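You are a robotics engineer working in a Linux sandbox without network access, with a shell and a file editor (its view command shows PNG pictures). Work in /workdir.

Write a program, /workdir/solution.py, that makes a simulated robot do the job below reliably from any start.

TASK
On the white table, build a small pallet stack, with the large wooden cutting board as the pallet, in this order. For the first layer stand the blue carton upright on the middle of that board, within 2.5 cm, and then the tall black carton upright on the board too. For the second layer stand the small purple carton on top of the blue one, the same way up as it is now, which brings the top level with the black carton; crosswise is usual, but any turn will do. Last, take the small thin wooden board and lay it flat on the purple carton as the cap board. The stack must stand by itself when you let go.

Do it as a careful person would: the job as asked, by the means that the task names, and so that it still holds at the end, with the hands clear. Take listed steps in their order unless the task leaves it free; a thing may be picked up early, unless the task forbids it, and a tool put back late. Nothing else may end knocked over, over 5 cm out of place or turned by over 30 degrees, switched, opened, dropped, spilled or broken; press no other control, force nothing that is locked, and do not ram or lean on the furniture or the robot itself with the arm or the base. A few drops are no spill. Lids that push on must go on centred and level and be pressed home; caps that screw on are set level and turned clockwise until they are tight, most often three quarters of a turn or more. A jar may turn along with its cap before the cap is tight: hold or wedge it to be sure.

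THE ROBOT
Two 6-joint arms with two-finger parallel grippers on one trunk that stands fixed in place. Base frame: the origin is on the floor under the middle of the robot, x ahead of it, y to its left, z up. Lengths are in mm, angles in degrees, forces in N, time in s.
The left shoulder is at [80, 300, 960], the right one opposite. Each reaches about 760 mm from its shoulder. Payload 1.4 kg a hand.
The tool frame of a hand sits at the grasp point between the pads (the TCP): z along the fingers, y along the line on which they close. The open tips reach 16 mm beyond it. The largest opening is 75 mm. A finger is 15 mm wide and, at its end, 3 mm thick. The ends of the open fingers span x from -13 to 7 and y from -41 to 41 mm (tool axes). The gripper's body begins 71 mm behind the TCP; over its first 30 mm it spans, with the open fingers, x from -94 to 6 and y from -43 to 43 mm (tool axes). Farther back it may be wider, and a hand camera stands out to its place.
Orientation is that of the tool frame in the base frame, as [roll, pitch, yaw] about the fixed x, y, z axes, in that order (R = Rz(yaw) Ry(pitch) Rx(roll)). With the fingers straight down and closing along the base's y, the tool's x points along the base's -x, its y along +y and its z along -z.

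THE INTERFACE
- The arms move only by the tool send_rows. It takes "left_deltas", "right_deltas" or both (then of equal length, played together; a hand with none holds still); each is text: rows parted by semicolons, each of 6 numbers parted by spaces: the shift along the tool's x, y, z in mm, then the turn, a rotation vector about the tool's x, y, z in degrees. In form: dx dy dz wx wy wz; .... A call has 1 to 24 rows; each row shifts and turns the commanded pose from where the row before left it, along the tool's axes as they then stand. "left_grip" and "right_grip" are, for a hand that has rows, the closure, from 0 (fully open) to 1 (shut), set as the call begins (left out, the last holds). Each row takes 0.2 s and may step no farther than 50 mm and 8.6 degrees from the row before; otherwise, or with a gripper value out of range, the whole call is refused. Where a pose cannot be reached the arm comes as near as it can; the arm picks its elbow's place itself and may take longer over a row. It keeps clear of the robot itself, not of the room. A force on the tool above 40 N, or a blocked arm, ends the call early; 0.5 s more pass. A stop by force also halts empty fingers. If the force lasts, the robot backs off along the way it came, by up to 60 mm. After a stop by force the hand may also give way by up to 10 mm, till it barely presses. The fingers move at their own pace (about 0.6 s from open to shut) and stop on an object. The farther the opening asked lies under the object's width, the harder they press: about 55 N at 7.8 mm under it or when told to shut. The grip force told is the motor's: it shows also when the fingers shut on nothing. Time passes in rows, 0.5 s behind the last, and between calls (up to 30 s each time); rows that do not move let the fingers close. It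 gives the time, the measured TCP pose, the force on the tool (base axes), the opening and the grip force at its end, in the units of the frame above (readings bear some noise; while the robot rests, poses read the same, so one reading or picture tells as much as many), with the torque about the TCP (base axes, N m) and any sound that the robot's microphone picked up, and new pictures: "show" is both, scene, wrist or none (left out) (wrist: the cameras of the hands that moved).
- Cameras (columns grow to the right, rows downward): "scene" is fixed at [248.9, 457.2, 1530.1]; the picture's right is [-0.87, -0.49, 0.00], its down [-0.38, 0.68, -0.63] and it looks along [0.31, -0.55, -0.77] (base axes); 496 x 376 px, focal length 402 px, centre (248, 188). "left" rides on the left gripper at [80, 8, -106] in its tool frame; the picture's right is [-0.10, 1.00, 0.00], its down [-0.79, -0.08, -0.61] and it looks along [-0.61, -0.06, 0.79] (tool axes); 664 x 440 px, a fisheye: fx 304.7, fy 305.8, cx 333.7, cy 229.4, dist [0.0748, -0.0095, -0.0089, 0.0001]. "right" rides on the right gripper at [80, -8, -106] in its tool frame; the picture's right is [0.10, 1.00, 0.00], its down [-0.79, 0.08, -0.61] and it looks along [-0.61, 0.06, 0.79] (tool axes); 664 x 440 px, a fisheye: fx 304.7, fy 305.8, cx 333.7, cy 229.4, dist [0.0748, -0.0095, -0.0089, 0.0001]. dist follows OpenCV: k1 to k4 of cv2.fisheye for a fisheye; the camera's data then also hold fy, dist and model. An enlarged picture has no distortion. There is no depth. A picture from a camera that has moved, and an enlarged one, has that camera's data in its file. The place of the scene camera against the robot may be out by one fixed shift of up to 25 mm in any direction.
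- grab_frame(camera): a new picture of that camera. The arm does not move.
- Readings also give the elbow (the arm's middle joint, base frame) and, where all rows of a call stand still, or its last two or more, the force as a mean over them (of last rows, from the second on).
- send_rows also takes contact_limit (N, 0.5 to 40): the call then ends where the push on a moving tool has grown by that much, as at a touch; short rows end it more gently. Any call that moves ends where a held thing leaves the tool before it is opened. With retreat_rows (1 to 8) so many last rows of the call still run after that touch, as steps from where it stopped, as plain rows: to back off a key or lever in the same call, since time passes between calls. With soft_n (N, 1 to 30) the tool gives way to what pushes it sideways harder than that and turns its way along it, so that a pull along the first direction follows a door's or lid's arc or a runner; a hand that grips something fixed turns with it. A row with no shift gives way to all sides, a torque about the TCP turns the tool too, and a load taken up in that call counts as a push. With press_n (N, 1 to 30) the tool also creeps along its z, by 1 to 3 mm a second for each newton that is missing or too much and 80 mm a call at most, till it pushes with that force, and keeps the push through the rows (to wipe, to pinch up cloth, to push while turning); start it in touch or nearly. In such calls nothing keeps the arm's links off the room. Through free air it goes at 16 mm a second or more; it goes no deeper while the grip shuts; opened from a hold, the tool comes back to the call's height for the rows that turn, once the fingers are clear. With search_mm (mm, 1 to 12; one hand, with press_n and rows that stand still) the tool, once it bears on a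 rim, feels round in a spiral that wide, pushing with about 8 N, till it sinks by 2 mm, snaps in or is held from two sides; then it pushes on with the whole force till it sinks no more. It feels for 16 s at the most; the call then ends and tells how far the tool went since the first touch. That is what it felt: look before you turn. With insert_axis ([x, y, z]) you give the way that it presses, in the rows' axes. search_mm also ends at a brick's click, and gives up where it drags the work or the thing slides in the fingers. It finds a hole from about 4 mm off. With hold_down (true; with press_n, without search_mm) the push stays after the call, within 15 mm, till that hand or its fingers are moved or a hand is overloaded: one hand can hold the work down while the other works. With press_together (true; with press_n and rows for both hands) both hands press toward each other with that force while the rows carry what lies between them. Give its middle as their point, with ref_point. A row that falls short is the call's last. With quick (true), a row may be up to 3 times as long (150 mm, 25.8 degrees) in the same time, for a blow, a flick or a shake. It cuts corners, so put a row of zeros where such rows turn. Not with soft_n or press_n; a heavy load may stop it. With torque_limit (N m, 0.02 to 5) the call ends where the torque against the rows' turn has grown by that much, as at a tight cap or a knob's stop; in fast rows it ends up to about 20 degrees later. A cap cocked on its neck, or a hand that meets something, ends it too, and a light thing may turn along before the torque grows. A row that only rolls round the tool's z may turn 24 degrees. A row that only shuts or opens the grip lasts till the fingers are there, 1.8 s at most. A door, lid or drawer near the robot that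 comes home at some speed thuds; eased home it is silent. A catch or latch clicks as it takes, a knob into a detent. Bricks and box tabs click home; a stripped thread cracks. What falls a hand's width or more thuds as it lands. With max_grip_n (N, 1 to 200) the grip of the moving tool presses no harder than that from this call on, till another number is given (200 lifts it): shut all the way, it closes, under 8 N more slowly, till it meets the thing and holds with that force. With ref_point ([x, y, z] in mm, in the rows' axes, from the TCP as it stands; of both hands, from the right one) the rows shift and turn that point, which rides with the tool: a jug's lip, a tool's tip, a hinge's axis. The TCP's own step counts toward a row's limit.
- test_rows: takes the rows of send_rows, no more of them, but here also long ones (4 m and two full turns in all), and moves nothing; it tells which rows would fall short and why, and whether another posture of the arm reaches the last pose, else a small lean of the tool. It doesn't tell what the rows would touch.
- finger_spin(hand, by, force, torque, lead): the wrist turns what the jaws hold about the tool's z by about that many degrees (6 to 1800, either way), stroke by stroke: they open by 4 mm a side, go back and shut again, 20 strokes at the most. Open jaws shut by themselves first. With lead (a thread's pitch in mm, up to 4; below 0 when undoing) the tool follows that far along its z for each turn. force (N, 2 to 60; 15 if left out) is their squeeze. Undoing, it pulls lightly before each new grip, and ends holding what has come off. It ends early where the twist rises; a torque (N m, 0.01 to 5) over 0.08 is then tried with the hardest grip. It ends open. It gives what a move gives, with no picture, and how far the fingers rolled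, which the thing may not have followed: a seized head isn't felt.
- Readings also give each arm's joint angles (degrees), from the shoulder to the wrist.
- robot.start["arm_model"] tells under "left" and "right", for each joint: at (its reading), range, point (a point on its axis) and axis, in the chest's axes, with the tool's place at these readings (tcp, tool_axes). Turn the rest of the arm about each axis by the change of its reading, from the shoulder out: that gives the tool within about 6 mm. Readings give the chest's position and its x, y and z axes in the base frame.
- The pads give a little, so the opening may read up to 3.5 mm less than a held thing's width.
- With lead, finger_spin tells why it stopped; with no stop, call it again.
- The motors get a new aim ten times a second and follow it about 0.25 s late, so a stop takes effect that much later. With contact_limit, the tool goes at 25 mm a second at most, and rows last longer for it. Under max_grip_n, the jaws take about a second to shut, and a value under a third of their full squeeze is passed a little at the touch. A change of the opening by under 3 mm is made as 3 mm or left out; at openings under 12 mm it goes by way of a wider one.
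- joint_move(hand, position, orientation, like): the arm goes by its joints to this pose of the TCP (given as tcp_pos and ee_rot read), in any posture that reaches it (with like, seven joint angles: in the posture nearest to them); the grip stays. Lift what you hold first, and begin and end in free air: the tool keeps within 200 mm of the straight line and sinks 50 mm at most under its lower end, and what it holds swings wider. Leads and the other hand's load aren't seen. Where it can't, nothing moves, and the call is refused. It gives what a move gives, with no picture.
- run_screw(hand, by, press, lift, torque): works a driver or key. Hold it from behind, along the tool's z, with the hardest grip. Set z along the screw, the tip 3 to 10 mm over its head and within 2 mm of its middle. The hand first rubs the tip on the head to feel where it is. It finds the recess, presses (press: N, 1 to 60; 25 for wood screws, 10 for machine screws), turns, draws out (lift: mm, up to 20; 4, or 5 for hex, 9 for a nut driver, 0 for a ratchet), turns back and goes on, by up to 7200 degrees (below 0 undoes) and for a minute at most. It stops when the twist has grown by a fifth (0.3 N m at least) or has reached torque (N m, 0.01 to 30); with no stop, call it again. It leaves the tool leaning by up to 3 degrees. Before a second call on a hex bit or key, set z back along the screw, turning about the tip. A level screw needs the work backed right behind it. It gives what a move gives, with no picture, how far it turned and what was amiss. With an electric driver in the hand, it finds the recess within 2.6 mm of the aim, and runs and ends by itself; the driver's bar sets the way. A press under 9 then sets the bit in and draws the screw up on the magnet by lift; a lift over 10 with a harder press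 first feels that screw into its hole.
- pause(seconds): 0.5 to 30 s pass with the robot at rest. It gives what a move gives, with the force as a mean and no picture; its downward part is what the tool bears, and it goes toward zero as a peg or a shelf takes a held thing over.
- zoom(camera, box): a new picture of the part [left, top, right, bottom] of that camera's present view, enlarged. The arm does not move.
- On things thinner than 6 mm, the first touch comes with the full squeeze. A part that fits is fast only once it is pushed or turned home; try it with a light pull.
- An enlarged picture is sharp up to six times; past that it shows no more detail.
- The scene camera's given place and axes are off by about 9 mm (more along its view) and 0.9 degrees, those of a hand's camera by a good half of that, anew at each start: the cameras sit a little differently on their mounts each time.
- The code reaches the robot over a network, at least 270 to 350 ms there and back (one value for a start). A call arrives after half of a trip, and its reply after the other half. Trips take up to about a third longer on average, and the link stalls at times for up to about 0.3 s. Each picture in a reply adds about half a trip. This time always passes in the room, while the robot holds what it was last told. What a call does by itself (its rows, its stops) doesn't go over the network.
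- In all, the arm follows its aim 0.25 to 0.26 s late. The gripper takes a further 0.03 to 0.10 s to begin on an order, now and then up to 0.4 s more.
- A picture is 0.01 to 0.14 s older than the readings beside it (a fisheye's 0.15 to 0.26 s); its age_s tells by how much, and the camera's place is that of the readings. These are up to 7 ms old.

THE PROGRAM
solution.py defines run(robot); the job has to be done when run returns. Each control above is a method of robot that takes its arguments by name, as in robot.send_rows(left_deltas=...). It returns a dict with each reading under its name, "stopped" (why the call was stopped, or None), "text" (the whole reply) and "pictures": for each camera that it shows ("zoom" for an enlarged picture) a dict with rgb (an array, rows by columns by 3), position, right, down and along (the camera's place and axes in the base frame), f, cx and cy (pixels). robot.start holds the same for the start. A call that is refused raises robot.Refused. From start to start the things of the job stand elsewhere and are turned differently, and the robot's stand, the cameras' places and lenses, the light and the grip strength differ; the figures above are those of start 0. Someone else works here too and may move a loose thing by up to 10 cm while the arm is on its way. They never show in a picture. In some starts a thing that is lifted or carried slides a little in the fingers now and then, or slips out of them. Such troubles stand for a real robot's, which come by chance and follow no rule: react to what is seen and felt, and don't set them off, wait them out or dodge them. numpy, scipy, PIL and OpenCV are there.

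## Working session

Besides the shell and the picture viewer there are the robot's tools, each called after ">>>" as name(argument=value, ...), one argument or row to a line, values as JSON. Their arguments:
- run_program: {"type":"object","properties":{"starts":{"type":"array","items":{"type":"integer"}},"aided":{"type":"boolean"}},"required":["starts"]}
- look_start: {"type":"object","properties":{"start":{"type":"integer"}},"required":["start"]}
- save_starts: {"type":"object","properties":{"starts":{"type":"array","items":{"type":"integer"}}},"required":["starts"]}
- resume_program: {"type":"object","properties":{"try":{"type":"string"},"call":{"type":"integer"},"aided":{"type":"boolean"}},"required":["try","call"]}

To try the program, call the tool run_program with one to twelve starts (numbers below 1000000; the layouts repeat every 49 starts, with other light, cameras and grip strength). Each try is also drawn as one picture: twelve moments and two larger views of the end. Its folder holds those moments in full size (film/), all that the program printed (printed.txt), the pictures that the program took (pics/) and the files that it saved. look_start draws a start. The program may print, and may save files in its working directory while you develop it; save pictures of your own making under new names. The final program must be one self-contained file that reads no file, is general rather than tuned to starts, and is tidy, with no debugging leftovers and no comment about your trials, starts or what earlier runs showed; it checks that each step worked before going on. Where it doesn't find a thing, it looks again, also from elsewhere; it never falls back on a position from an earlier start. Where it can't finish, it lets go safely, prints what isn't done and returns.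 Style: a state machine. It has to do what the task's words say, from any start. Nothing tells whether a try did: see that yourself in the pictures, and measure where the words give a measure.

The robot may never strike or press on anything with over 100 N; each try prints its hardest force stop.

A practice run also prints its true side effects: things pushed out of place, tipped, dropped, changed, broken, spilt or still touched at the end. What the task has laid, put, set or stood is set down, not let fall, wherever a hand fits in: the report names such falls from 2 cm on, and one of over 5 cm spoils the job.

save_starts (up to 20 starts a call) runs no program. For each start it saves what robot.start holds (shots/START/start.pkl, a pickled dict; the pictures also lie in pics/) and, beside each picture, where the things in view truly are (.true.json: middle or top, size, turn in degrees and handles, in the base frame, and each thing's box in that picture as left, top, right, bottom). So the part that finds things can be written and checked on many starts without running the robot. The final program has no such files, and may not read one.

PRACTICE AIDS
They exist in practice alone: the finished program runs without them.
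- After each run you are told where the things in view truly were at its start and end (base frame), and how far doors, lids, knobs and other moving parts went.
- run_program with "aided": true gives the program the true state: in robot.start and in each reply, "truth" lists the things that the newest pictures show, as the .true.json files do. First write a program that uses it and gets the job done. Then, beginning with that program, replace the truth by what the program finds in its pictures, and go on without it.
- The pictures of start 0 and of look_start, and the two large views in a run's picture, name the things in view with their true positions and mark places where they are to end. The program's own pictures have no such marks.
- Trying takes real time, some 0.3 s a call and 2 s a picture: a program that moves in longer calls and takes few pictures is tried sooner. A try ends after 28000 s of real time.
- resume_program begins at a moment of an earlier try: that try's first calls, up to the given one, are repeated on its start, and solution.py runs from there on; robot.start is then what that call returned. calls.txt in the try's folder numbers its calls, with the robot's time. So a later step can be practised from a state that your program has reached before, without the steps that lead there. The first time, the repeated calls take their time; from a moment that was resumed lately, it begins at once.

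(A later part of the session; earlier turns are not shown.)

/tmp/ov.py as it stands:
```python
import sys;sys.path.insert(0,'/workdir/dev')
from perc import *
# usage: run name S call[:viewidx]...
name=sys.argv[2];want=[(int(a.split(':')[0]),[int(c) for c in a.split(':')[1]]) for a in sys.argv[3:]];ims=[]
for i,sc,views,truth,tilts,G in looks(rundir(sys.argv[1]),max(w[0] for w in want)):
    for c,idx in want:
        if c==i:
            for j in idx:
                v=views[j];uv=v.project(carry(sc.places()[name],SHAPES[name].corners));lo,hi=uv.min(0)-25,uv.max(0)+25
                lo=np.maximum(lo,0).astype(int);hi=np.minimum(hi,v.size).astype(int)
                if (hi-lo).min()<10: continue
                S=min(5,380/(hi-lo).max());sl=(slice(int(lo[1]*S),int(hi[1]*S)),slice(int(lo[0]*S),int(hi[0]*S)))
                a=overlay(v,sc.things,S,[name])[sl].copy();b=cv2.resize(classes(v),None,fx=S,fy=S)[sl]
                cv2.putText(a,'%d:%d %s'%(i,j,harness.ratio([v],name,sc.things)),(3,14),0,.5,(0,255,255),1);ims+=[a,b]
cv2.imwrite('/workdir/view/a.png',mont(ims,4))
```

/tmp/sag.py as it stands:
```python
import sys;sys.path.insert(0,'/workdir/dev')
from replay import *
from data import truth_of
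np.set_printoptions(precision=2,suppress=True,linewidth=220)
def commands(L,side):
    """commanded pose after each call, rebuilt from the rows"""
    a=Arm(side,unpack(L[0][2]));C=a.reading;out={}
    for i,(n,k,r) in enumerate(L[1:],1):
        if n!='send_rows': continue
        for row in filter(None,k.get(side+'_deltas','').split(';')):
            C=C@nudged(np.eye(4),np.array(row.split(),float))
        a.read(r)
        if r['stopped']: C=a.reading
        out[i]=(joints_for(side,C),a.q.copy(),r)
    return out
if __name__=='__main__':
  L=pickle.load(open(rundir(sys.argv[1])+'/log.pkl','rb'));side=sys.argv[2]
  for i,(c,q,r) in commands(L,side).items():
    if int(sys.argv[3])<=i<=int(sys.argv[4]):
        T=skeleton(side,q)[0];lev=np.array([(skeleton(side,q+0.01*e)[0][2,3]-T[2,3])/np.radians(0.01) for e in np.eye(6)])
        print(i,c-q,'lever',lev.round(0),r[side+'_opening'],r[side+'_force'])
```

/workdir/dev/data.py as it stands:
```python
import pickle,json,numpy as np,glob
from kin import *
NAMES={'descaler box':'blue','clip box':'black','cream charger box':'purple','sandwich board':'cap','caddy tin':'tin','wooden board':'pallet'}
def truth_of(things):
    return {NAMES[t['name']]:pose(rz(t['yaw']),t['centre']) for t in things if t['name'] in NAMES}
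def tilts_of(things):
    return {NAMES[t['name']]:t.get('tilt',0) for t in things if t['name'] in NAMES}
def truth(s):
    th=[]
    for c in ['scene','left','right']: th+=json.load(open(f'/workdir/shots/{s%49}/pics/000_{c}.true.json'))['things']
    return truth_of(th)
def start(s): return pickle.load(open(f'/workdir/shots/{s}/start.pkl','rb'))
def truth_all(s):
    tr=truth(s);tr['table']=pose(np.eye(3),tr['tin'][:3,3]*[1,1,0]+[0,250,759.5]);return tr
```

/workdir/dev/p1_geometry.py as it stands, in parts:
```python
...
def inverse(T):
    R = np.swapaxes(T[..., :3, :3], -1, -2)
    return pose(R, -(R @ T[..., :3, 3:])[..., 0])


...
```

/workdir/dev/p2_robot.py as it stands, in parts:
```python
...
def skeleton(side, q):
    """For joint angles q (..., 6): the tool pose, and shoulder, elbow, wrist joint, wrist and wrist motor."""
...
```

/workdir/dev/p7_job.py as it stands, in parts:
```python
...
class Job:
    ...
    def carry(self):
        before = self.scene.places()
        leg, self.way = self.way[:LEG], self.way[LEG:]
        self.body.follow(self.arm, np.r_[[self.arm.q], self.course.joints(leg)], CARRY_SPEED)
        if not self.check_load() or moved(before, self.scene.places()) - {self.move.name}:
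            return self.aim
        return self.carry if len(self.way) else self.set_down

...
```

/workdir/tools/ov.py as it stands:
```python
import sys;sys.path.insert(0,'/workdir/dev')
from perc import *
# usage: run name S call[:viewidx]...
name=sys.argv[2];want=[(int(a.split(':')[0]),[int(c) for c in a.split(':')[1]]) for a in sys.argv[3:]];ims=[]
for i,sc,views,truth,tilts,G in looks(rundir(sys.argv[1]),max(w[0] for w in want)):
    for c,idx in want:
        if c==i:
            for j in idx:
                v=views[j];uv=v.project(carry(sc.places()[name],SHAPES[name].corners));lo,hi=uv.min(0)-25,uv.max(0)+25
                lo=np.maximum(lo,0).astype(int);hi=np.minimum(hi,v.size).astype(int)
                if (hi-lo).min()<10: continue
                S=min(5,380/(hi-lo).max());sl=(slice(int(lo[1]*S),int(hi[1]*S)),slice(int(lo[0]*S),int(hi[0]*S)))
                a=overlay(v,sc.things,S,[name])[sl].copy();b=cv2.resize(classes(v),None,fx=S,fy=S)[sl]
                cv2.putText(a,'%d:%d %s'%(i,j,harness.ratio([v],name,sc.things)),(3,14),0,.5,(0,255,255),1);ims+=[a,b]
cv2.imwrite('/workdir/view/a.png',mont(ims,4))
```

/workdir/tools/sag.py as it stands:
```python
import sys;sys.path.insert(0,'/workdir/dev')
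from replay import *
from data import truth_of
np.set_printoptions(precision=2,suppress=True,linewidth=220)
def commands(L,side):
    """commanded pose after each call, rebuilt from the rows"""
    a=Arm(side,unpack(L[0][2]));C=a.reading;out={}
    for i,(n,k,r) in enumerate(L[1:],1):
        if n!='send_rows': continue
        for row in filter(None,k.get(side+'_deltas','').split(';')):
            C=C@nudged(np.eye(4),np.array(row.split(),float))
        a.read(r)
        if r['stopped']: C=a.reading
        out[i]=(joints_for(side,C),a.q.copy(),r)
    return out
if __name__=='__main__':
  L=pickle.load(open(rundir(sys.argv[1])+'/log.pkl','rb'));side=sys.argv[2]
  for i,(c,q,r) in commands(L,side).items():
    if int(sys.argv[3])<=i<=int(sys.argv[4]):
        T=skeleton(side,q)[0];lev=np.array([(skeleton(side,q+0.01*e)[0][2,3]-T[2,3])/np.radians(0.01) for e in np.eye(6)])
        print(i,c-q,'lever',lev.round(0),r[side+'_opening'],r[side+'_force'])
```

>>> run_program(
  starts=[16,19,18,2,1,9,20,29,39,10],
  aided=true,
)

```text
start 16: the program crashed; ended at 306 s after 139 calls; force stops 0; side effects: store box broken; store box broken; picture: runs/012_start16/film.png
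truly, at the start (base frame, mm): descaler box middle [696.0, 193.0, 825.0], turned 0.0 degrees; fruit board top [595.0, -59.0, 774.0], turned 86.0 degrees; clip box middle [451.0, 157.0, 862.0], turned -162.0 degrees; cream charger box middle [434.0, -274.0, 795.0], turned 159.0 degrees; sandwich board middle [570.0, -320.0, 885.0], turned 0.0 degrees; caddy tin middle [570.0, -320.0, 820.0], turned 0.0 degrees; wooden board middle [595.0, -59.0, 767.0], turned 86.0 degrees; menu wedge middle [650.0, 460.0, 665.0], turned -90.0 degrees
truly, at the end (base frame, mm): descaler box middle [658.0, 196.0, 825.0], turned -1.0 degrees; fruit board top [595.0, -59.0, 774.0], turned 86.0 degrees; clip box middle [451.0, 157.0, 862.0], turned -162.0 degrees; cream charger box middle [429.0, -276.0, 795.0], turned 158.0 degrees; sandwich board middle [570.0, -320.0, 885.0], turned 0.0 degrees; caddy tin middle [570.0, -320.0, 820.0], turned 0.0 degrees; wooden board middle [595.0, -59.0, 767.0], turned 86.0 degrees
truly, parts that move: bean-to-cup steam wand turns from 0 (shut) to 50 (open) degrees: -0 at the start, -0 to -0 on the way, -0 at the end
Stopped: the left hand is held back
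Stopped: the left hand is held back
Traceback (most recent call last):
  File "/workdir/dev/harness.py", line 75, in run
    try: p7_job.run(R)
         ~~~~~~~~~~^^^
  File "/workdir/dev/p7_job.py", line 240, in run
    Job(robot).run()
    ~~~~~~~~~~~~~~^^
  File "/workdir/dev/p7_job.py", line 40, in run
    state = state()
  File "/workdir/dev/p7_job.py", line 222, in recover
    self.body.line(self.arm, self.arm.hand() @ pose(p=(0, 0, -50)), SLOW)
    ~~~~~~~~~~~~~~^^^^^^^^^^^^^^^^^^^^^^^^^^^^^^^^^^^^^^^^^^^^^^^^^^^^^^^
  File "/workdir/dev/p4_arm.py", line 154, in line
    self.follow(arm, np.r_[[arm.q], path[1:]], speed)
    ~~~~~~~~~~~^^^^^^^^^^^^^^^^^^^^^^^^^^^^^^^^^^^^^^
  File "/workdir/dev/p4_arm.py", line 140, in follow
    self.send(**{arm.side + "_deltas": arm.rows(call)})
    ~~~~~~~~~^^^^^^^^^^^^^^^^^^^^^^^^^^^^^^^^^^^^^^^^^^
  File "/workdir/dev/p4_arm.py", line 128, in send
    reply = self.robot.send_rows(**arguments)
  File "/workdir/dev/harness.py", line 16, in g
    r=f(**k);s.log.append((n,k,s.pack(r)))
Refused: row 1 steps farther than a row can; nothing moved

start 19: the program ran to its end; ended at 344 s after 153 calls; force stops 0; side effects: stored pack broken; store box broken; store box broken; picture: runs/012_start19/film.png
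truly, at the start (base frame, mm): descaler box middle [484.0, 172.0, 825.0], turned 0.0 degrees; fruit board top [596.0, 9.0, 774.0], turned 3.0 degrees; clip box middle [508.0, 288.0, 862.0], turned -69.0 degrees; cream charger box middle [445.0, -257.0, 795.0], turned -39.0 degrees; sandwich board middle [620.0, -270.0, 885.0], turned 0.0 degrees; caddy tin middle [620.0, -270.0, 820.0], turned 0.0 degrees; wooden board middle [596.0, 9.0, 767.0], turned 3.0 degrees
truly, at the end (base frame, mm): descaler box middle [457.0, 177.0, 825.0], turned -3.0 degrees; fruit board top [596.0, 9.0, 774.0], turned 3.0 degrees; clip box middle [507.0, 287.0, 862.0], turned -68.0 degrees; cream charger box middle [440.0, -258.0, 795.0], turned -39.0 degrees; sandwich board middle [620.0, -270.0, 885.0], turned 0.0 degrees; wooden board middle [596.0, 9.0, 767.0], turned 3.0 degrees; caddy tin middle [620.0, -270.0, 820.0], turned 0.0 degrees
truly, parts that move: bean-to-cup steam wand turns from 0 (shut) to 50 (open) degrees: -0 at the start, -0 to -0 on the way, -0 at the end

start 18: the program ran to its end; ended at 414 s after 188 calls; force stops 0; side effects: stored pack broken; store box broken; picture: runs/012_start18/film.png
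truly, at the start (base frame, mm): descaler box middle [724.0, 158.0, 825.0], turned 0.0 degrees; fruit board top [577.0, -49.0, 774.0], turned 85.0 degrees; clip box middle [427.0, 209.0, 862.0], turned 2.0 degrees; cream charger box middle [495.0, -343.0, 795.0], turned -176.0 degrees; sandwich board middle [620.0, -320.0, 885.0], turned 0.0 degrees; caddy tin middle [620.0, -320.0, 820.0], turned 0.0 degrees; wooden board middle [577.0, -49.0, 767.0], turned 85.0 degrees; menu wedge middle [700.0, 460.0, 665.0], turned -90.0 degrees; spare hopper middle [730.0, 620.0, 690.0], turned 0.0 degrees
truly, at the end (base frame, mm): descaler box middle [684.0, 160.0, 825.0], turned -1.0 degrees; fruit board top [577.0, -49.0, 774.0], turned 85.0 degrees; clip box middle [424.0, 206.0, 862.0], turned 1.0 degrees; cream charger box middle [455.0, -287.0, 795.0], turned -178.0 degrees; sandwich board middle [620.0, -320.0, 885.0], turned 0.0 degrees; bean-to-cup steam wand middle [308.0, -840.0, 1106.0], turned to -0.0 degrees (shut 0.0, open 50.0); wooden board middle [577.0, -49.0, 767.0], turned 85.0 degrees; caddy tin middle [620.0, -320.0, 820.0], turned 0.0 degrees
truly, parts that move: bean-to-cup steam wand turns from 0 (shut) to 50 (open) degrees: -0 at the start, -0 to -0 on the way, -0 at the end

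start 2: the program ran to its end; ended at 332 s after 155 calls; force stops 0; side effects: stored pack broken; store box broken; store box broken; picture: runs/012_start2/film.png
truly, at the start (base frame, mm): descaler box middle [694.0, 198.0, 825.0], turned 0.0 degrees; fruit board top [639.0, -38.0, 774.0], turned 96.0 degrees; clip box middle [452.0, 248.0, 862.0], turned -16.0 degrees; cream charger box middle [462.0, -302.0, 795.0], turned 8.0 degrees; sandwich board middle [620.0, -320.0, 885.0], turned 0.0 degrees; caddy tin middle [620.0, -320.0, 820.0], turned 0.0 degrees; wooden board middle [639.0, -38.0, 767.0], turned 96.0 degrees
truly, at the end (base frame, mm): descaler box middle [653.0, 200.0, 825.0], turned -3.0 degrees; fruit board top [639.0, -38.0, 774.0], turned 96.0 degrees; clip box middle [456.0, 243.0, 863.0], turned -15.0 degrees; cream charger box middle [453.0, -301.0, 795.0], turned 8.0 degrees; sandwich board middle [620.0, -320.0, 885.0], turned 0.0 degrees; caddy tin middle [620.0, -320.0, 820.0], turned 0.0 degrees; wooden board middle [639.0, -38.0, 767.0], turned 96.0 degrees
truly, parts that move: bean-to-cup steam wand turns from 0 (shut) to 50 (open) degrees: -0 at the start, -0 to -0 on the way, -0 at the end

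start 1: the program ran to its end; ended at 274 s after 133 calls; force stops 0; side effects: stored pack broken; store box broken; store box broken; picture: runs/012_start1/film.png
truly, at the start (base frame, mm): descaler box middle [608.0, 164.0, 825.0], turned 0.0 degrees; fruit board top [518.0, -50.0, 774.0], turned 151.0 degrees; clip box middle [433.0, 235.0, 862.0], turned 108.0 degrees; cream charger box middle [423.0, -334.0, 795.0], turned 119.0 degrees; sandwich board middle [620.0, -320.0, 885.0], turned 0.0 degrees; caddy tin middle [620.0, -320.0, 820.0], turned 0.0 degrees; wooden board middle [518.0, -50.0, 767.0], turned 151.0 degrees; menu wedge middle [700.0, 460.0, 665.0], turned -90.0 degrees; spare hopper middle [730.0, 620.0, 690.0], turned 0.0 degrees
truly, at the end (base frame, mm): descaler box middle [603.0, 166.0, 825.0], turned -1.0 degrees; fruit board top [518.0, -50.0, 774.0], turned 151.0 degrees; clip box middle [432.0, 234.0, 862.0], turned 109.0 degrees; cream charger box middle [425.0, -335.0, 795.0], turned 118.0 degrees; sandwich board middle [620.0, -320.0, 885.0], turned 0.0 degrees; bean-to-cup steam wand middle [308.0, -840.0, 1106.0], turned to -0.0 degrees (shut 0.0, open 50.0); wooden board middle [518.0, -50.0, 767.0], turned 151.0 degrees; caddy tin middle [620.0, -320.0, 820.0], turned 0.0 degrees
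truly, parts that move: bean-to-cup steam wand turns from 0 (shut) to 50 (open) degrees: -0 at the start, -0 to -0 on the way, -0 at the end

start 9: the program ran to its end; ended at 404 s after 189 calls; force stops 0; side effects: stored pack broken; store box broken; picture: runs/012_start9/film.png
truly, at the start (base frame, mm): descaler box middle [684.0, 248.0, 825.0], turned 0.0 degrees; fruit board top [621.0, -76.0, 774.0], turned 0.0 degrees; clip box middle [484.0, 147.0, 862.0], turned 168.0 degrees; cream charger box middle [503.0, -266.0, 795.0], turned -149.0 degrees; sandwich board middle [620.0, -320.0, 885.0], turned 0.0 degrees; caddy tin middle [620.0, -320.0, 820.0], turned 0.0 degrees; wooden board middle [621.0, -76.0, 767.0], turned 0.0 degrees; menu wedge middle [700.0, 460.0, 665.0], turned -90.0 degrees
truly, at the end (base frame, mm): descaler box middle [645.0, 250.0, 825.0], turned 0.0 degrees; fruit board top [621.0, -76.0, 774.0], turned 0.0 degrees; clip box middle [490.0, 147.0, 862.0], turned 169.0 degrees; cream charger box middle [470.0, -283.0, 795.0], turned -148.0 degrees; sandwich board middle [620.0, -320.0, 885.0], turned 0.0 degrees; wooden board middle [621.0, -76.0, 767.0], turned 0.0 degrees; caddy tin middle [620.0, -320.0, 820.0], turned 0.0 degrees
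truly, parts that move: bean-to-cup steam wand turns from 0 (shut) to 50 (open) degrees: -0 at the start, -0 to -0 on the way, -0 at the end

start 20: the program ran to its end; ended at 339 s after 160 calls; force stops 0; side effects: stored pack broken; store box broken; picture: runs/012_start20/film.png
truly, at the start (base frame, mm): descaler box middle [741.0, 241.0, 825.0], turned 0.0 degrees; fruit board top [676.0, -22.0, 774.0], turned 176.0 degrees; clip box middle [468.0, 174.0, 862.0], turned 42.0 degrees; cream charger box middle [506.0, -308.0, 795.0], turned -19.0 degrees; sandwich board middle [670.0, -320.0, 885.0], turned 0.0 degrees; caddy tin middle [670.0, -320.0, 820.0], turned 0.0 degrees; wooden board middle [676.0, -22.0, 767.0], turned 176.0 degrees
truly, at the end (base frame, mm): descaler box middle [693.0, 243.0, 825.0], turned -1.0 degrees; fruit board top [676.0, -22.0, 774.0], turned 176.0 degrees; clip box middle [473.0, 178.0, 862.0], turned 43.0 degrees; cream charger box middle [486.0, -303.0, 795.0], turned -18.0 degrees; sandwich board middle [670.0, -320.0, 885.0], turned 0.0 degrees; wooden board middle [676.0, -22.0, 767.0], turned 176.0 degrees; bean-to-cup steam wand middle [358.0, -840.0, 1106.0], turned to -0.0 degrees (shut 0.0, open 50.0); caddy tin middle [670.0, -320.0, 820.0], turned 0.0 degrees
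truly, parts that move: bean-to-cup steam wand turns from 0 (shut) to 50 (open) degrees: -0 at the start, -0 to -0 on the way, -0 at the end

start 29: the program ran to its end; ended at 290 s after 129 calls; force stops 0; side effects: stored pack broken; store box broken; picture: runs/012_start29/film.png
truly, at the start (base frame, mm): descaler box middle [732.0, 116.0, 825.0], turned 0.0 degrees; fruit board top [479.0, -32.0, 774.0], turned 92.0 degrees; clip box middle [427.0, 206.0, 862.0], turned -163.0 degrees; cream charger box middle [484.0, -345.0, 795.0], turned -166.0 degrees; sandwich board middle [620.0, -320.0, 885.0], turned 0.0 degrees; caddy tin middle [620.0, -320.0, 820.0], turned 0.0 degrees; wooden board middle [479.0, -32.0, 767.0], turned 92.0 degrees
truly, at the end (base frame, mm): descaler box middle [705.0, 119.0, 825.0], turned 0.0 degrees; fruit board top [479.0, -32.0, 774.0], turned 92.0 degrees; clip box middle [428.0, 206.0, 862.0], turned -161.0 degrees; cream charger box middle [484.0, -345.0, 795.0], turned -166.0 degrees; sandwich board middle [620.0, -320.0, 885.0], turned 0.0 degrees; wooden board middle [479.0, -32.0, 767.0], turned 92.0 degrees; bean-to-cup steam wand middle [308.0, -840.0, 1106.0], turned to -0.0 degrees (shut 0.0, open 50.0); caddy tin middle [620.0, -320.0, 820.0], turned 0.0 degrees
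truly, parts that move: bean-to-cup steam wand turns from 0 (shut) to 50 (open) degrees: -0 at the start, -0 to -0 on the way, -0 at the end

start 39: the program ran to its end; ended at 259 s after 124 calls; force stops 0; side effects: stored pack broken; store box broken; store box broken; picture: runs/012_start39/film.png
truly, at the start (base frame, mm): descaler box middle [674.0, 247.0, 825.0], turned 0.0 degrees; fruit board top [430.0, -39.0, 774.0], turned -11.0 degrees; clip box middle [411.0, 142.0, 862.0], turned 78.0 degrees; cream charger box middle [360.0, -219.0, 795.0], turned 149.0 degrees; sandwich board middle [570.0, -270.0, 885.0], turned 0.0 degrees; caddy tin middle [570.0, -270.0, 820.0], turned 0.0 degrees; wooden board middle [430.0, -39.0, 767.0], turned -11.0 degrees; menu wedge middle [650.0, 510.0, 665.0], turned -90.0 degrees
truly, at the end (base frame, mm): descaler box middle [675.0, 247.0, 825.0], turned -1.0 degrees; fruit board top [430.0, -39.0, 774.0], turned -11.0 degrees; clip box middle [411.0, 144.0, 862.0], turned 78.0 degrees; cream charger box middle [362.0, -221.0, 795.0], turned 149.0 degrees; sandwich board middle [570.0, -270.0, 885.0], turned 0.0 degrees; wooden board middle [430.0, -39.0, 767.0], turned -11.0 degrees; caddy tin middle [570.0, -270.0, 820.0], turned 0.0 degrees
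truly, parts that move: bean-to-cup steam wand turns from 0 (shut) to 50 (open) degrees: -0 at the start, -0 to -0 on the way, -0 at the end

start 10: the program ran to its end; ended at 385 s after 179 calls; force stops 0; side effects: stored pack broken; store box broken; store box broken; picture: runs/012_start10/film.png
truly, at the start (base frame, mm): descaler box middle [655.0, 103.0, 825.0], turned 0.0 degrees; fruit board top [483.0, 3.0, 774.0], turned -96.0 degrees; clip box middle [564.0, 228.0, 862.0], turned 151.0 degrees; cream charger box middle [509.0, -308.0, 795.0], turned -148.0 degrees; sandwich board middle [620.0, -270.0, 885.0], turned 0.0 degrees; caddy tin middle [620.0, -270.0, 820.0], turned 0.0 degrees; wooden board middle [483.0, 3.0, 767.0], turned -96.0 degrees
truly, at the end (base frame, mm): descaler box middle [640.0, 107.0, 825.0], turned -1.0 degrees; fruit board top [482.0, 3.0, 774.0], turned -95.0 degrees; clip box middle [578.0, 221.0, 862.0], turned 154.0 degrees; cream charger box middle [480.0, -322.0, 795.0], turned -149.0 degrees; sandwich board middle [620.0, -270.0, 885.0], turned 0.0 degrees; wooden board middle [482.0, 3.0, 767.0], turned -95.0 degrees; caddy tin middle [620.0, -270.0, 820.0], turned 0.0 degrees
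truly, parts that move: bean-to-cup steam wand turns from 0 (shut) to 50 (open) degrees: -0 at the start, -0 to -0 on the way, -0 at the end
```

```bash
cd /workdir; for n in purple blue black; do for s in 16 19 18 2 1 9 20 29 39 10; do grep "EXP $n" runs/012_start$s/trace.txt | sed "s/^EXP $n/$s ${n:0:3}/; s/ dq.*//; s/  */ /g"; done; done | cut -c1-150
```

```text
16 pur F 6 open 39.5/39.3 grip 7.6/6.2 up 20 slip [-1.1 -0.4 -1.4] tilt 1 force [ 0.2 0. -7.7]
16 pur ramp 10:39.1 16:38.6 16:38.6 22:38.2 21:38.2 26:37.8 25:37.8 31:35.7 32:35.3 32:35.3 41:31.1 CRACK
19 pur F 6 open 39.8/39.4 grip 4.0/7.2 up 19 slip [-0.3 0. -1.2] tilt 1 force [ 0.8 -0.1 -6.2]
19 pur ramp 10:39.0 14:38.7 19:38.6 20:38.6 25:38.4 24:38.4 27:37.6 26:37.6 27:37.6 34:34.6 CRACK
18 pur F 6 open 39.8/39.6 grip 3.8/4.0 up 11 slip [ 0.2 -1.7 -2.1] tilt 1 force [ 2.3 -1.8 -5.6]
18 pur F 9 open 39.1/39.1 grip 11.4/11.8 up 12 slip [-1.7 -0.9 -0.6] tilt 2 force [ 0.1 -0.2 -6.2]
18 pur F 12 open 39.1/39.1 grip 11.5/11.7 up 9 slip [-1.3 -0.5 -0.6] tilt 2 force [-0.3 -0.1 -5.5]
18 pur F 16 open 39.1/39.1 grip 11.8/12.0 up 18 slip [-0.6 -2.8 -0.7] tilt 1 force [-2.1 -0.9 -6.1]
18 pur ramp 12:39.1 11:39.1 17:38.9 17:38.9 22:38.5 26:38.1 26:38.1 31:36.4 30:36.4 37:33.9 CRACK
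2 pur F 6 open 39.6/39.4 grip 4.1/7.5 up 17 slip [-0.7 -0.9 -1.1] tilt 0 force [ 1. -0.4 -5.8]
2 pur ramp 8:39.4 14:38.9 14:38.9 20:38.6 20:38.6 26:38.4 26:38.4 29:37.7 29:37.7 34:36.0 46:31.4 CRACK
1 pur F 6 open 39.2/39.2 grip 7.2/7.3 up 25 slip [-0.2 -0.8 -0.4] tilt 0 force [-0.1 -0.7 -5.8]
1 pur ramp 10:39.0 15:38.8 16:38.8 21:38.4 21:38.4 27:38.2 27:38.2 29:37.4 31:36.8 36:35.2 49:30.4 CRACK
9 pur F 6 open 39.3/39.3 grip 6.4/6.3 up 9 slip [-0.1 1.7 -2.1] tilt 2 force [ 0. -0.6 -5.8]
9 pur F 9 open 39.6/39.3 grip 9.6/7.7 up 11 slip [-0.7 -0.1 -1.8] tilt 2 force [-0.3 0.7 -6.1]
9 pur F 12 open 39.6/39.3 grip 10.2/9.2 up 11 slip [-0.8 0.6 -1.4] tilt 2 force [ 0.4 0.6 -5.7]
9 pur F 16 open 39.6/39.0 grip 13.3/14.1 up 12 slip [-0.9 -0.3 -1.9] tilt 1 force [ 1.3 0.2 -6.1]
9 pur ramp 10:39.9 10:39.9 14:39.3 19:39.3 24:39.0 24:39.0 29:38.7 30:38.7 30:38.7 34:37.5 45:33.9 CRACK
20 pur F 6 open 39.8/39.3 grip 4.2/6.3 up 11 slip [-0.8 0.6 -1.8] tilt 1 force [ 0.9 0.6 -6.1]
20 pur F 9 open 39.0/39.0 grip 10.3/10.6 up 16 slip [-0.5 -0.2 -1.1] tilt 1 force [ 1.1 0.4 -5.3]
20 pur ramp 11:39.0 11:39.0 15:38.7 19:38.5 24:38.2 24:38.2 26:37.3 27:36.7 28:36.7 34:33.7 CRACK
39 pur F 6 open 39.3/39.3 grip 6.8/6.7 up 24 slip [ 0.2 0.1 -0.7] tilt 0 force [ 0.4 0. -4.4]
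39 pur ramp 9:39.0 14:38.7 19:38.7 18:38.7 24:38.4 24:38.4 29:38.1 28:38.1 28:38.1 41:34.5 CRACK
10 pur F 6 open 39.4/39.4 grip 7.0/7.1 up 12 slip [-1. -0.5 -1.9] tilt 2 force [ 1. 0. -5.9]
10 pur F 9 open 39.4/39.1 grip 10.1/7.8 up 11 slip [ 0.1 0.1 -2.6] tilt 2 force [ 0.8 1.1 -6. ]
10 pur F 12 open 39.4/39.1 grip 10.1/9.1 up 12 slip [-0.6 0.1 -2.1] tilt 1 force [ 0.7 -0.1 -5.6]
10 pur F 16 open 39.1/38.8 grip 13.0/14.3 up 13 slip [-1.4 0.2 -2. ] tilt 2 force [-0.9 0.2 -6.9]
10 pur ramp 15:38.8 14:38.8 14:38.8 19:38.4 24:38.4 24:38.4 27:37.7 27:37.7 32:35.4 35:34.3 CRACK
16 blu F 6 open 49.4/49.4 grip 8.0/8.1 up 1 slip [-1.2 -0.7 -1.4] tilt 1 force [ 1.4 -0.2 -5.3]
16 blu F 9 open 49.4/49.1 grip 10.7/10.5 up 3 slip [ 3.6 0.9 -3.1] tilt 4 force [ 6.5 -1.2 -3.2]
16 blu F 12 open 49.6/49.1 grip 7.8/12.4 up 1 slip [-0.3 0.3 -0.8] tilt 1 force [ 6.8 -1.8 -3.5]
16 blu F 16 open 49.1/48.9 grip 15.1/14.5 up 5 slip [-2.1 -1.8 0.1] tilt 1 force [ 5.8 -1. -1.7]
16 blu ramp 7:49.4 15:48.9 15:48.9 18:48.7 20:48.3 23:47.0 27:44.9 CRACK
19 blu F 6 open 49.4/49.4 grip 7.5/7.4 up 12 slip [-1.1 1.5 -2.1] tilt 1 force [ 0.1 -0.9 -6.1]
19 blu F 9 open 49.8/49.4 grip 5.8/8.9 up 12 slip [-0.6 0.5 -1. ] tilt 1 force [ 1.2 -0.5 -6.5]
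19 blu F 12 open 50.1/49.3 grip 8.7/11.5 up 9 slip [ 1.8 -0. -3.4] tilt 3 force [ 2.2 -1. -5.3]
19 blu F 16 open 49.9/49.1 grip 12.9/14.5 up 8 slip [ 2.6 -0.7 -5.1] tilt 5 force [ 0.7 -0.2 -5.1]
19 blu ramp 11:50.6 11:50.6 15:50.2 19:50.1 24:49.8 24:49.8 28:49.3 27:49.1 27:49.1 34:45.8 CRACK
18 blu F 6 open 49.5/49.5 grip 8.9/8.2 up 1 slip [-0.7 0.4 -1. ] tilt 1 force [ 0.7 0.1 -4.1]
18 blu F 9 open 49.6/49.6 grip 5.5/4.9 up 0 slip [-0.1 2.5 -2. ] tilt 0 force [ 0.1 -0.1 -3.6]
18 blu F 12 open 49.4/49.4 grip 9.9/9.6 up 1 slip [-0.2 0.9 -1.7] tilt 1 force [ 1.5 -0.1 -4.3]
18 blu F 16 open 49.4/49.2 grip 15.2/13.8 up 1 slip [-0. -1.2 -1.6] tilt 1 force [ 0.8 -0.9 -3.4]
18 blu ramp 15:49.0 14:49.0 15:49.0 17:49.0 21:48.8 28:48.6 28:48.6 34:48.4 34:48.4 34:48.4 41:45.4
2 blu F 6 open 49.4/49.4 grip 7.8/7.4 up 2 slip [-1.5 0.2 -2.1] tilt 1 force [ 0. 0.1 -5.5]
2 blu F 9 open 49.4/49.2 grip 9.5/9.6 up 6 slip [-1.7 -0. -1.9] tilt 2 force [-1.4 0.9 -4.2]
2 blu F 12 open 49.2/49.2 grip 12.7/13.1 up 7 slip [-0.9 0.6 -0.9] tilt 2 force [ 1.9 -0.6 -4.7]
2 blu F 16 open 49.2/49.2 grip 13.3/13.4 up 5 slip [ 2.7 -0.5 -4.3] tilt 4 force [-1.2 0.6 -4.7]
2 blu ramp 13:49.2 13:49.2 15:49.2 20:48.7 20:48.7 24:48.2 26:47.0 28:45.6 28:45.6 35:42.0 CRACK
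1 blu F 6 open 49.6/49.4 grip 7.3/7.5 up 15 slip [-0.4 -0.1 -2.4] tilt 1 force [ 1.4 -1. -3.9]
1 blu ramp 10:49.2 16:49.0 16:49.0 21:48.8 22:48.8 27:48.6 27:48.6 32:48.2 32:48.2 37:46.0 46:42.0 CRACK
9 blu F 6 open 49.5/49.5 grip 8.2/7.7 up 9 slip [-0.5 1.3 -1.4] tilt 1 force [ 1.6 0.2 -4.8]
9 blu F 9 open 49.2/49.2 grip 12.4/12.3 up 1 slip [-1.2 0.2 -1.4] tilt 2 force [ 0. 0. -4.9]
9 blu F 12 open 49.2/49.2 grip 13.1/12.6 up 1 slip [-0.9 -1.2 -1.5] tilt 1 force [ 3.7 0.3 -3.7]
9 blu F 16 open 49.2/49.2 grip 13.4/12.8 up 7 slip [ 1. 1.3 -2.7] tilt 1 force [ 2.3 -0.8 -3.9]
9 blu ramp 13:49.2 13:49.2 15:49.2 20:48.9 24:48.6 24:48.6 30:48.6 30:48.6 30:48.6 39:48.3 43:46.5
20 blu F 6 open 49.7/49.5 grip 6.3/6.8 up 0 slip [-0.1 0.1 -2.4] tilt 1 force [ 5.1 0.1 -2.5]
20 blu F 9 open 49.1/49.1 grip 13.1/12.7 up 1 slip [-0.5 -0.4 -2. ] tilt 1 force [ 1.2 -0.8 -5.2]
20 blu F 12 open 49.1/49.1 grip 13.0/12.8 up 3 slip [-1.1 0.9 -1.4] tilt 3 force [-1.3 0.8 -4.5]
20 blu F 16 open 49.1/49.1 grip 13.3/13.1 up 2 slip [-1.6 1.1 -2.2] tilt 1 force [-2.4 1.1 -5.4]
20 blu ramp 12:48.8 12:48.8 15:48.8 19:48.4 23:48.0 23:48.0 26:46.1 28:45.5 28:45.5 38:41.6 43:39.9
29 blu F 6 open 49.4/49.4 grip 7.8/7.6 up 11 slip [-1. 1.8 -1.3] tilt 1 force [ 2.5 -0.4 -2.4]
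29 blu F 9 open 49.8/49.4 grip 6.4/9.3 up 4 slip [-0.3 0.8 -2.4] tilt 1 force [-1.8 0.5 -2.6]
29 blu F 12 open 49.4/49.0 grip 13.4/12.5 up 8 slip [ 0.1 -1.2 -1.9] tilt 1 force [ 0.9 -0.9 -3.7]
29 blu F 16 open 49.4/49.0 grip 13.7/15.3 up 1 slip [-1. -0.9 -1.3] tilt 1 force [-1.6 1.4 -3.4]
29 blu ramp 7:49.8 14:49.0 16:49.0 20:49.0 20:49.0 26:48.6 30:48.6 30:48.6 30:48.6 34:46.7 45:42.2 CRACK
39 blu F 6 open 49.5/49.5 grip 6.1/6.4 up 18 slip [-0.8 1.2 -0.5] tilt 1 force [-4.9 0.5 -4.2]
39 blu ramp 9:49.2 14:49.2 19:48.9 18:48.9 24:48.6 24:48.6 28:48.3 27:48.3 32:45.9 35:44.7 CRACK
10 blu F 6 open 49.6/49.6 grip 7.2/6.6 up 7 slip [-1.2 2.1 -1.5] tilt 2 force [-1.6 -0.4 -4.8]
10 blu F 9 open 49.6/49.3 grip 5.7/10.6 up 4 slip [ 0.6 0.6 -2. ] tilt 1 force [-2.6 1.4 -4.6]
10 blu F 12 open 49.0/49.0 grip 12.8/12.4 up 10 slip [ 1.3 -0.1 -3. ] tilt 2 force [-0.6 0.1 -4.8]
10 blu F 16 open 50.0/49.0 grip 13.0/13.7 up 3 slip [ 2. -0.1 -3.7] tilt 4 force [ 3.2 -1.3 -5.5]
10 blu ramp 8:50.0 14:49.6 15:49.6 19:49.3 22:49.0 24:47.9 26:45.6 CRACK
19 bla F 6 open 59.4/59.4 grip 7.0/6.8 up 18 slip [-0.3 0.3 -1.9] tilt 1 force [ 0.4 1.6 -3.8]
19 bla ramp 10:59.0 14:58.9 19:58.6 19:58.6 20:57.6 23:55.8 27:52.8 CRACK
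18 bla F 6 open 59.7/59.7 grip 7.3/2.8 up 10 slip [-1.5 0.5 -7.8] tilt 2 force [ 0.1 -0.6 -3.8]
18 bla F 9 open 59.1/59.1 grip 11.9/11.8 up 19 slip [-0.2 0.8 -1. ] tilt 1 force [ 0.3 0.6 -3.7]
18 bla ramp 12:59.1 12:59.1 16:58.9 17:58.8 22:58.6 28:58.3 28:58.3 30:57.4 31:56.9 35:54.9 42:51.8 CRACK
2 bla F 6 open 59.5/59.5 grip 7.0/6.5 up 23 slip [-0.4 -2.8 -1.7] tilt 1 force [-0.8 -0.2 -4.8]
2 bla ramp 9:59.0 14:58.8 14:58.8 20:58.6 20:58.6 23:58.1 27:55.7 28:55.0 28:55.0 37:49.9 CRACK
1 bla F 6 open 59.2/59.2 grip 7.4/7.2 up 22 slip [-0.6 -0.4 -1. ] tilt 1 force [ 0.5 -0.4 -5.2]
1 bla ramp 10:59.0 15:58.8 16:58.8 21:58.4 21:58.4 25:57.8 26:57.2 30:54.8 30:54.8 34:52.6 CRACK
9 bla F 6 open 59.7/59.4 grip 4.8/4.7 up 13 slip [-1.9 1.3 -9.7] tilt 2 force [-0.6 1.8 -4.7]
9 bla F 9 open 59.1/59.1 grip 12.8/12.7 up 18 slip [ 0.5 0.7 -5.9] tilt 1 force [-1.6 0.9 -3.7]
9 bla ramp 13:59.1 12:59.1 15:58.8 20:58.8 25:58.5 24:58.5 30:58.2 30:58.2 30:58.2 36:57.6 46:52.8 CRACK
20 bla F 6 open 59.5/59.5 grip 3.8/4.2 up 23 slip [ 0.2 0. -1.4] tilt 1 force [ 1.8 -1.6 -2.9]
20 bla ramp 12:58.9 12:58.9 14:58.8 19:58.5 20:57.6 23:55.9 27:53.0 CRACK
29 bla F 6 open 59.3/59.3 grip 6.7/6.9 up 22 slip [-0.5 -0.4 -1.2] tilt 0 force [ 0.5 -0.4 -4.9]
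29 bla ramp 10:59.3 14:58.9 14:58.9 20:58.5 20:58.5 25:58.1 27:57.0 28:55.9 28:55.9 34:52.1 CRACK
39 bla F 6 open 59.7/59.7 grip 4.8/4.4 up 20 slip [-0.2 0.7 -1.3] tilt 1 force [ 1. 1.2 -3.3]
39 bla ramp 12:59.1 12:59.1 15:58.8 18:58.5 24:58.5 24:58.5 27:57.6 27:57.6 31:54.9 35:52.8 CRACK
10 bla F 6 open 60.5/59.8 grip 6.6/2.3 up 22 slip [ 5. -3.1 -3.3] tilt 6 force [-6.3 0.3 -5.2]
10 bla ramp 9:59.2 14:58.8 19:58.5 18:58.5 20:57.5 23:55.8 27:53.0 CRACK
```

```bash
cd /workdir
cat > /tmp/sagfit.py <<'E'
import sys;sys.path.insert(0,'/tmp')
from sag import *
W={'blue':4.7,'black':4.2,'purple':5.8,'cap':1.7};REST={'blue':(825,839),'black':(862.5,876.5),'purple':(795,939),'cap':(885,979)}
rows=[]
for d in sorted(glob.glob('/workdir/runs/01[1-9]*')):
  L=pickle.load(open(d+'/log.pkl','rb'))
  for side in SIDES:
    prev=None;way=np.zeros(6)
    for i,(c,q,r) in commands(L,side).items():
        if prev is not None and np.abs(c-prev[0]).max()>.05 and r.get('truth'):
            dq=q-prev[1];tr=truth_of(r['truth']);T=skeleton(side,q)[0]
            held=None
            for n in W:
                if n in tr and abs(r[side+'_opening']-{'blue':49,'black':59,'purple':39,'cap':10}[n])<3 and r[side+'_grasp_force']>3 and np.linalg.norm(tr[n][:3,3]-T[:3,3])<130: held=n
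            air=held and min(abs(tr[held][2,3]-z) for z in REST[held])>6
            if held and not air: prev=(c,q);continue
            com=carry(inverse(T),tr[held][None,:3,3]) if held else np.zeros((1,3))
            lev=np.array([(carry(skeleton(side,q+0.01*e)[0],com)[0,2]-carry(T,com)[0,2])/np.radians(0.01) for e in np.eye(6)])/1000
            rows.append((d[-11:],held,c-q,lev,np.where(np.abs(dq)>.8,np.sign(dq),0),r[side+'_force'][2]))
        prev=(c,q)
pickle.dump(rows,open('/tmp/sagrows.pkl','wb'))
for n in W: 
    f=[r[5] for r in rows if r[1]==n];print(n,len(f),np.median(f))
for j in range(6):
    R=[r for r in rows if r[4][j]!=0 and abs(r[2][j])<5];y=np.array([r[2][j] for r in R]);s=np.array([r[4][j] for r in R]);h=np.array([r[1] is not None for r in R])
    tau=np.array([W.get(r[1],0)*r[3][j] for r in R]);lev=np.array([r[3][j] for r in R])
    A=np.c_[s,tau,s*np.abs(tau),lev];w=np.ones(len(y))
    for _ in range(6):
        x=np.linalg.lstsq(A*w[:,None],y*w,rcond=None)[0];e=y-A@x;w=1/np.sqrt(1+(e/.4)**2)
    print(j+1,len(y),h.sum(),x,'mad empty %.2f loaded %.2f'%(np.median(np.abs(e[~h])),np.median(np.abs(e[h]))),'rms %.2f %.2f'%(e[~h].std(),e[h].std()),'tau range',tau.min().round(2),tau.max().round(2),
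      {n:round(float(np.median(e[[r[1]==n for r in R]])),2) for n in W if any(r[1]==n for r in R)})
E
python3 /tmp/sagfit.py
```

```text
blue 21 -3.1
black 20 -4.0
purple 52 -5.35
cap 15 -2.3
1 586 60 [0.22 0.   0.   0.  ] mad empty 0.11 loaded 0.09 rms 0.18 0.17 tau range 0.0 0.0 {'blue': 0.0, 'black': -0.03, 'purple': -0.08, 'cap': -0.33}
2 682 86 [0.57 0.36 0.06 0.22] mad empty 0.19 loaded 0.20 rms 0.44 0.31 tau range -3.55 -0.0 {'blue': -0.28, 'black': -0.1, 'purple': 0.07, 'cap': -0.34}
3 769 79 [0.38 0.46 0.01 0.08] mad empty 0.27 loaded 0.26 rms 0.45 0.41 tau range -2.48 -0.0 {'blue': 0.17, 'black': -0.13, 'purple': 0.03, 'cap': -0.42}
4 834 98 [0.29 2.93 0.12 0.99] mad empty 0.25 loaded 0.28 rms 0.48 0.43 tau range -1.14 -0.0 {'blue': -0.38, 'black': -0.09, 'purple': 0.15, 'cap': -0.58}
5 566 70 [ 0.37  3.08 -0.12  1.05] mad empty 0.13 loaded 0.13 rms 0.22 0.26 tau range -0.29 0.46 {'blue': 0.07, 'black': 0.04, 'purple': -0.03, 'cap': -0.17}
6 599 62 [ 0.31  4.53 -0.72 -0.88] mad empty 0.17 loaded 0.14 rms 0.27 0.22 tau range -0.09 0.11 {'blue': -0.0, 'black': -0.12, 'purple': 0.06, 'cap': 0.22}
```

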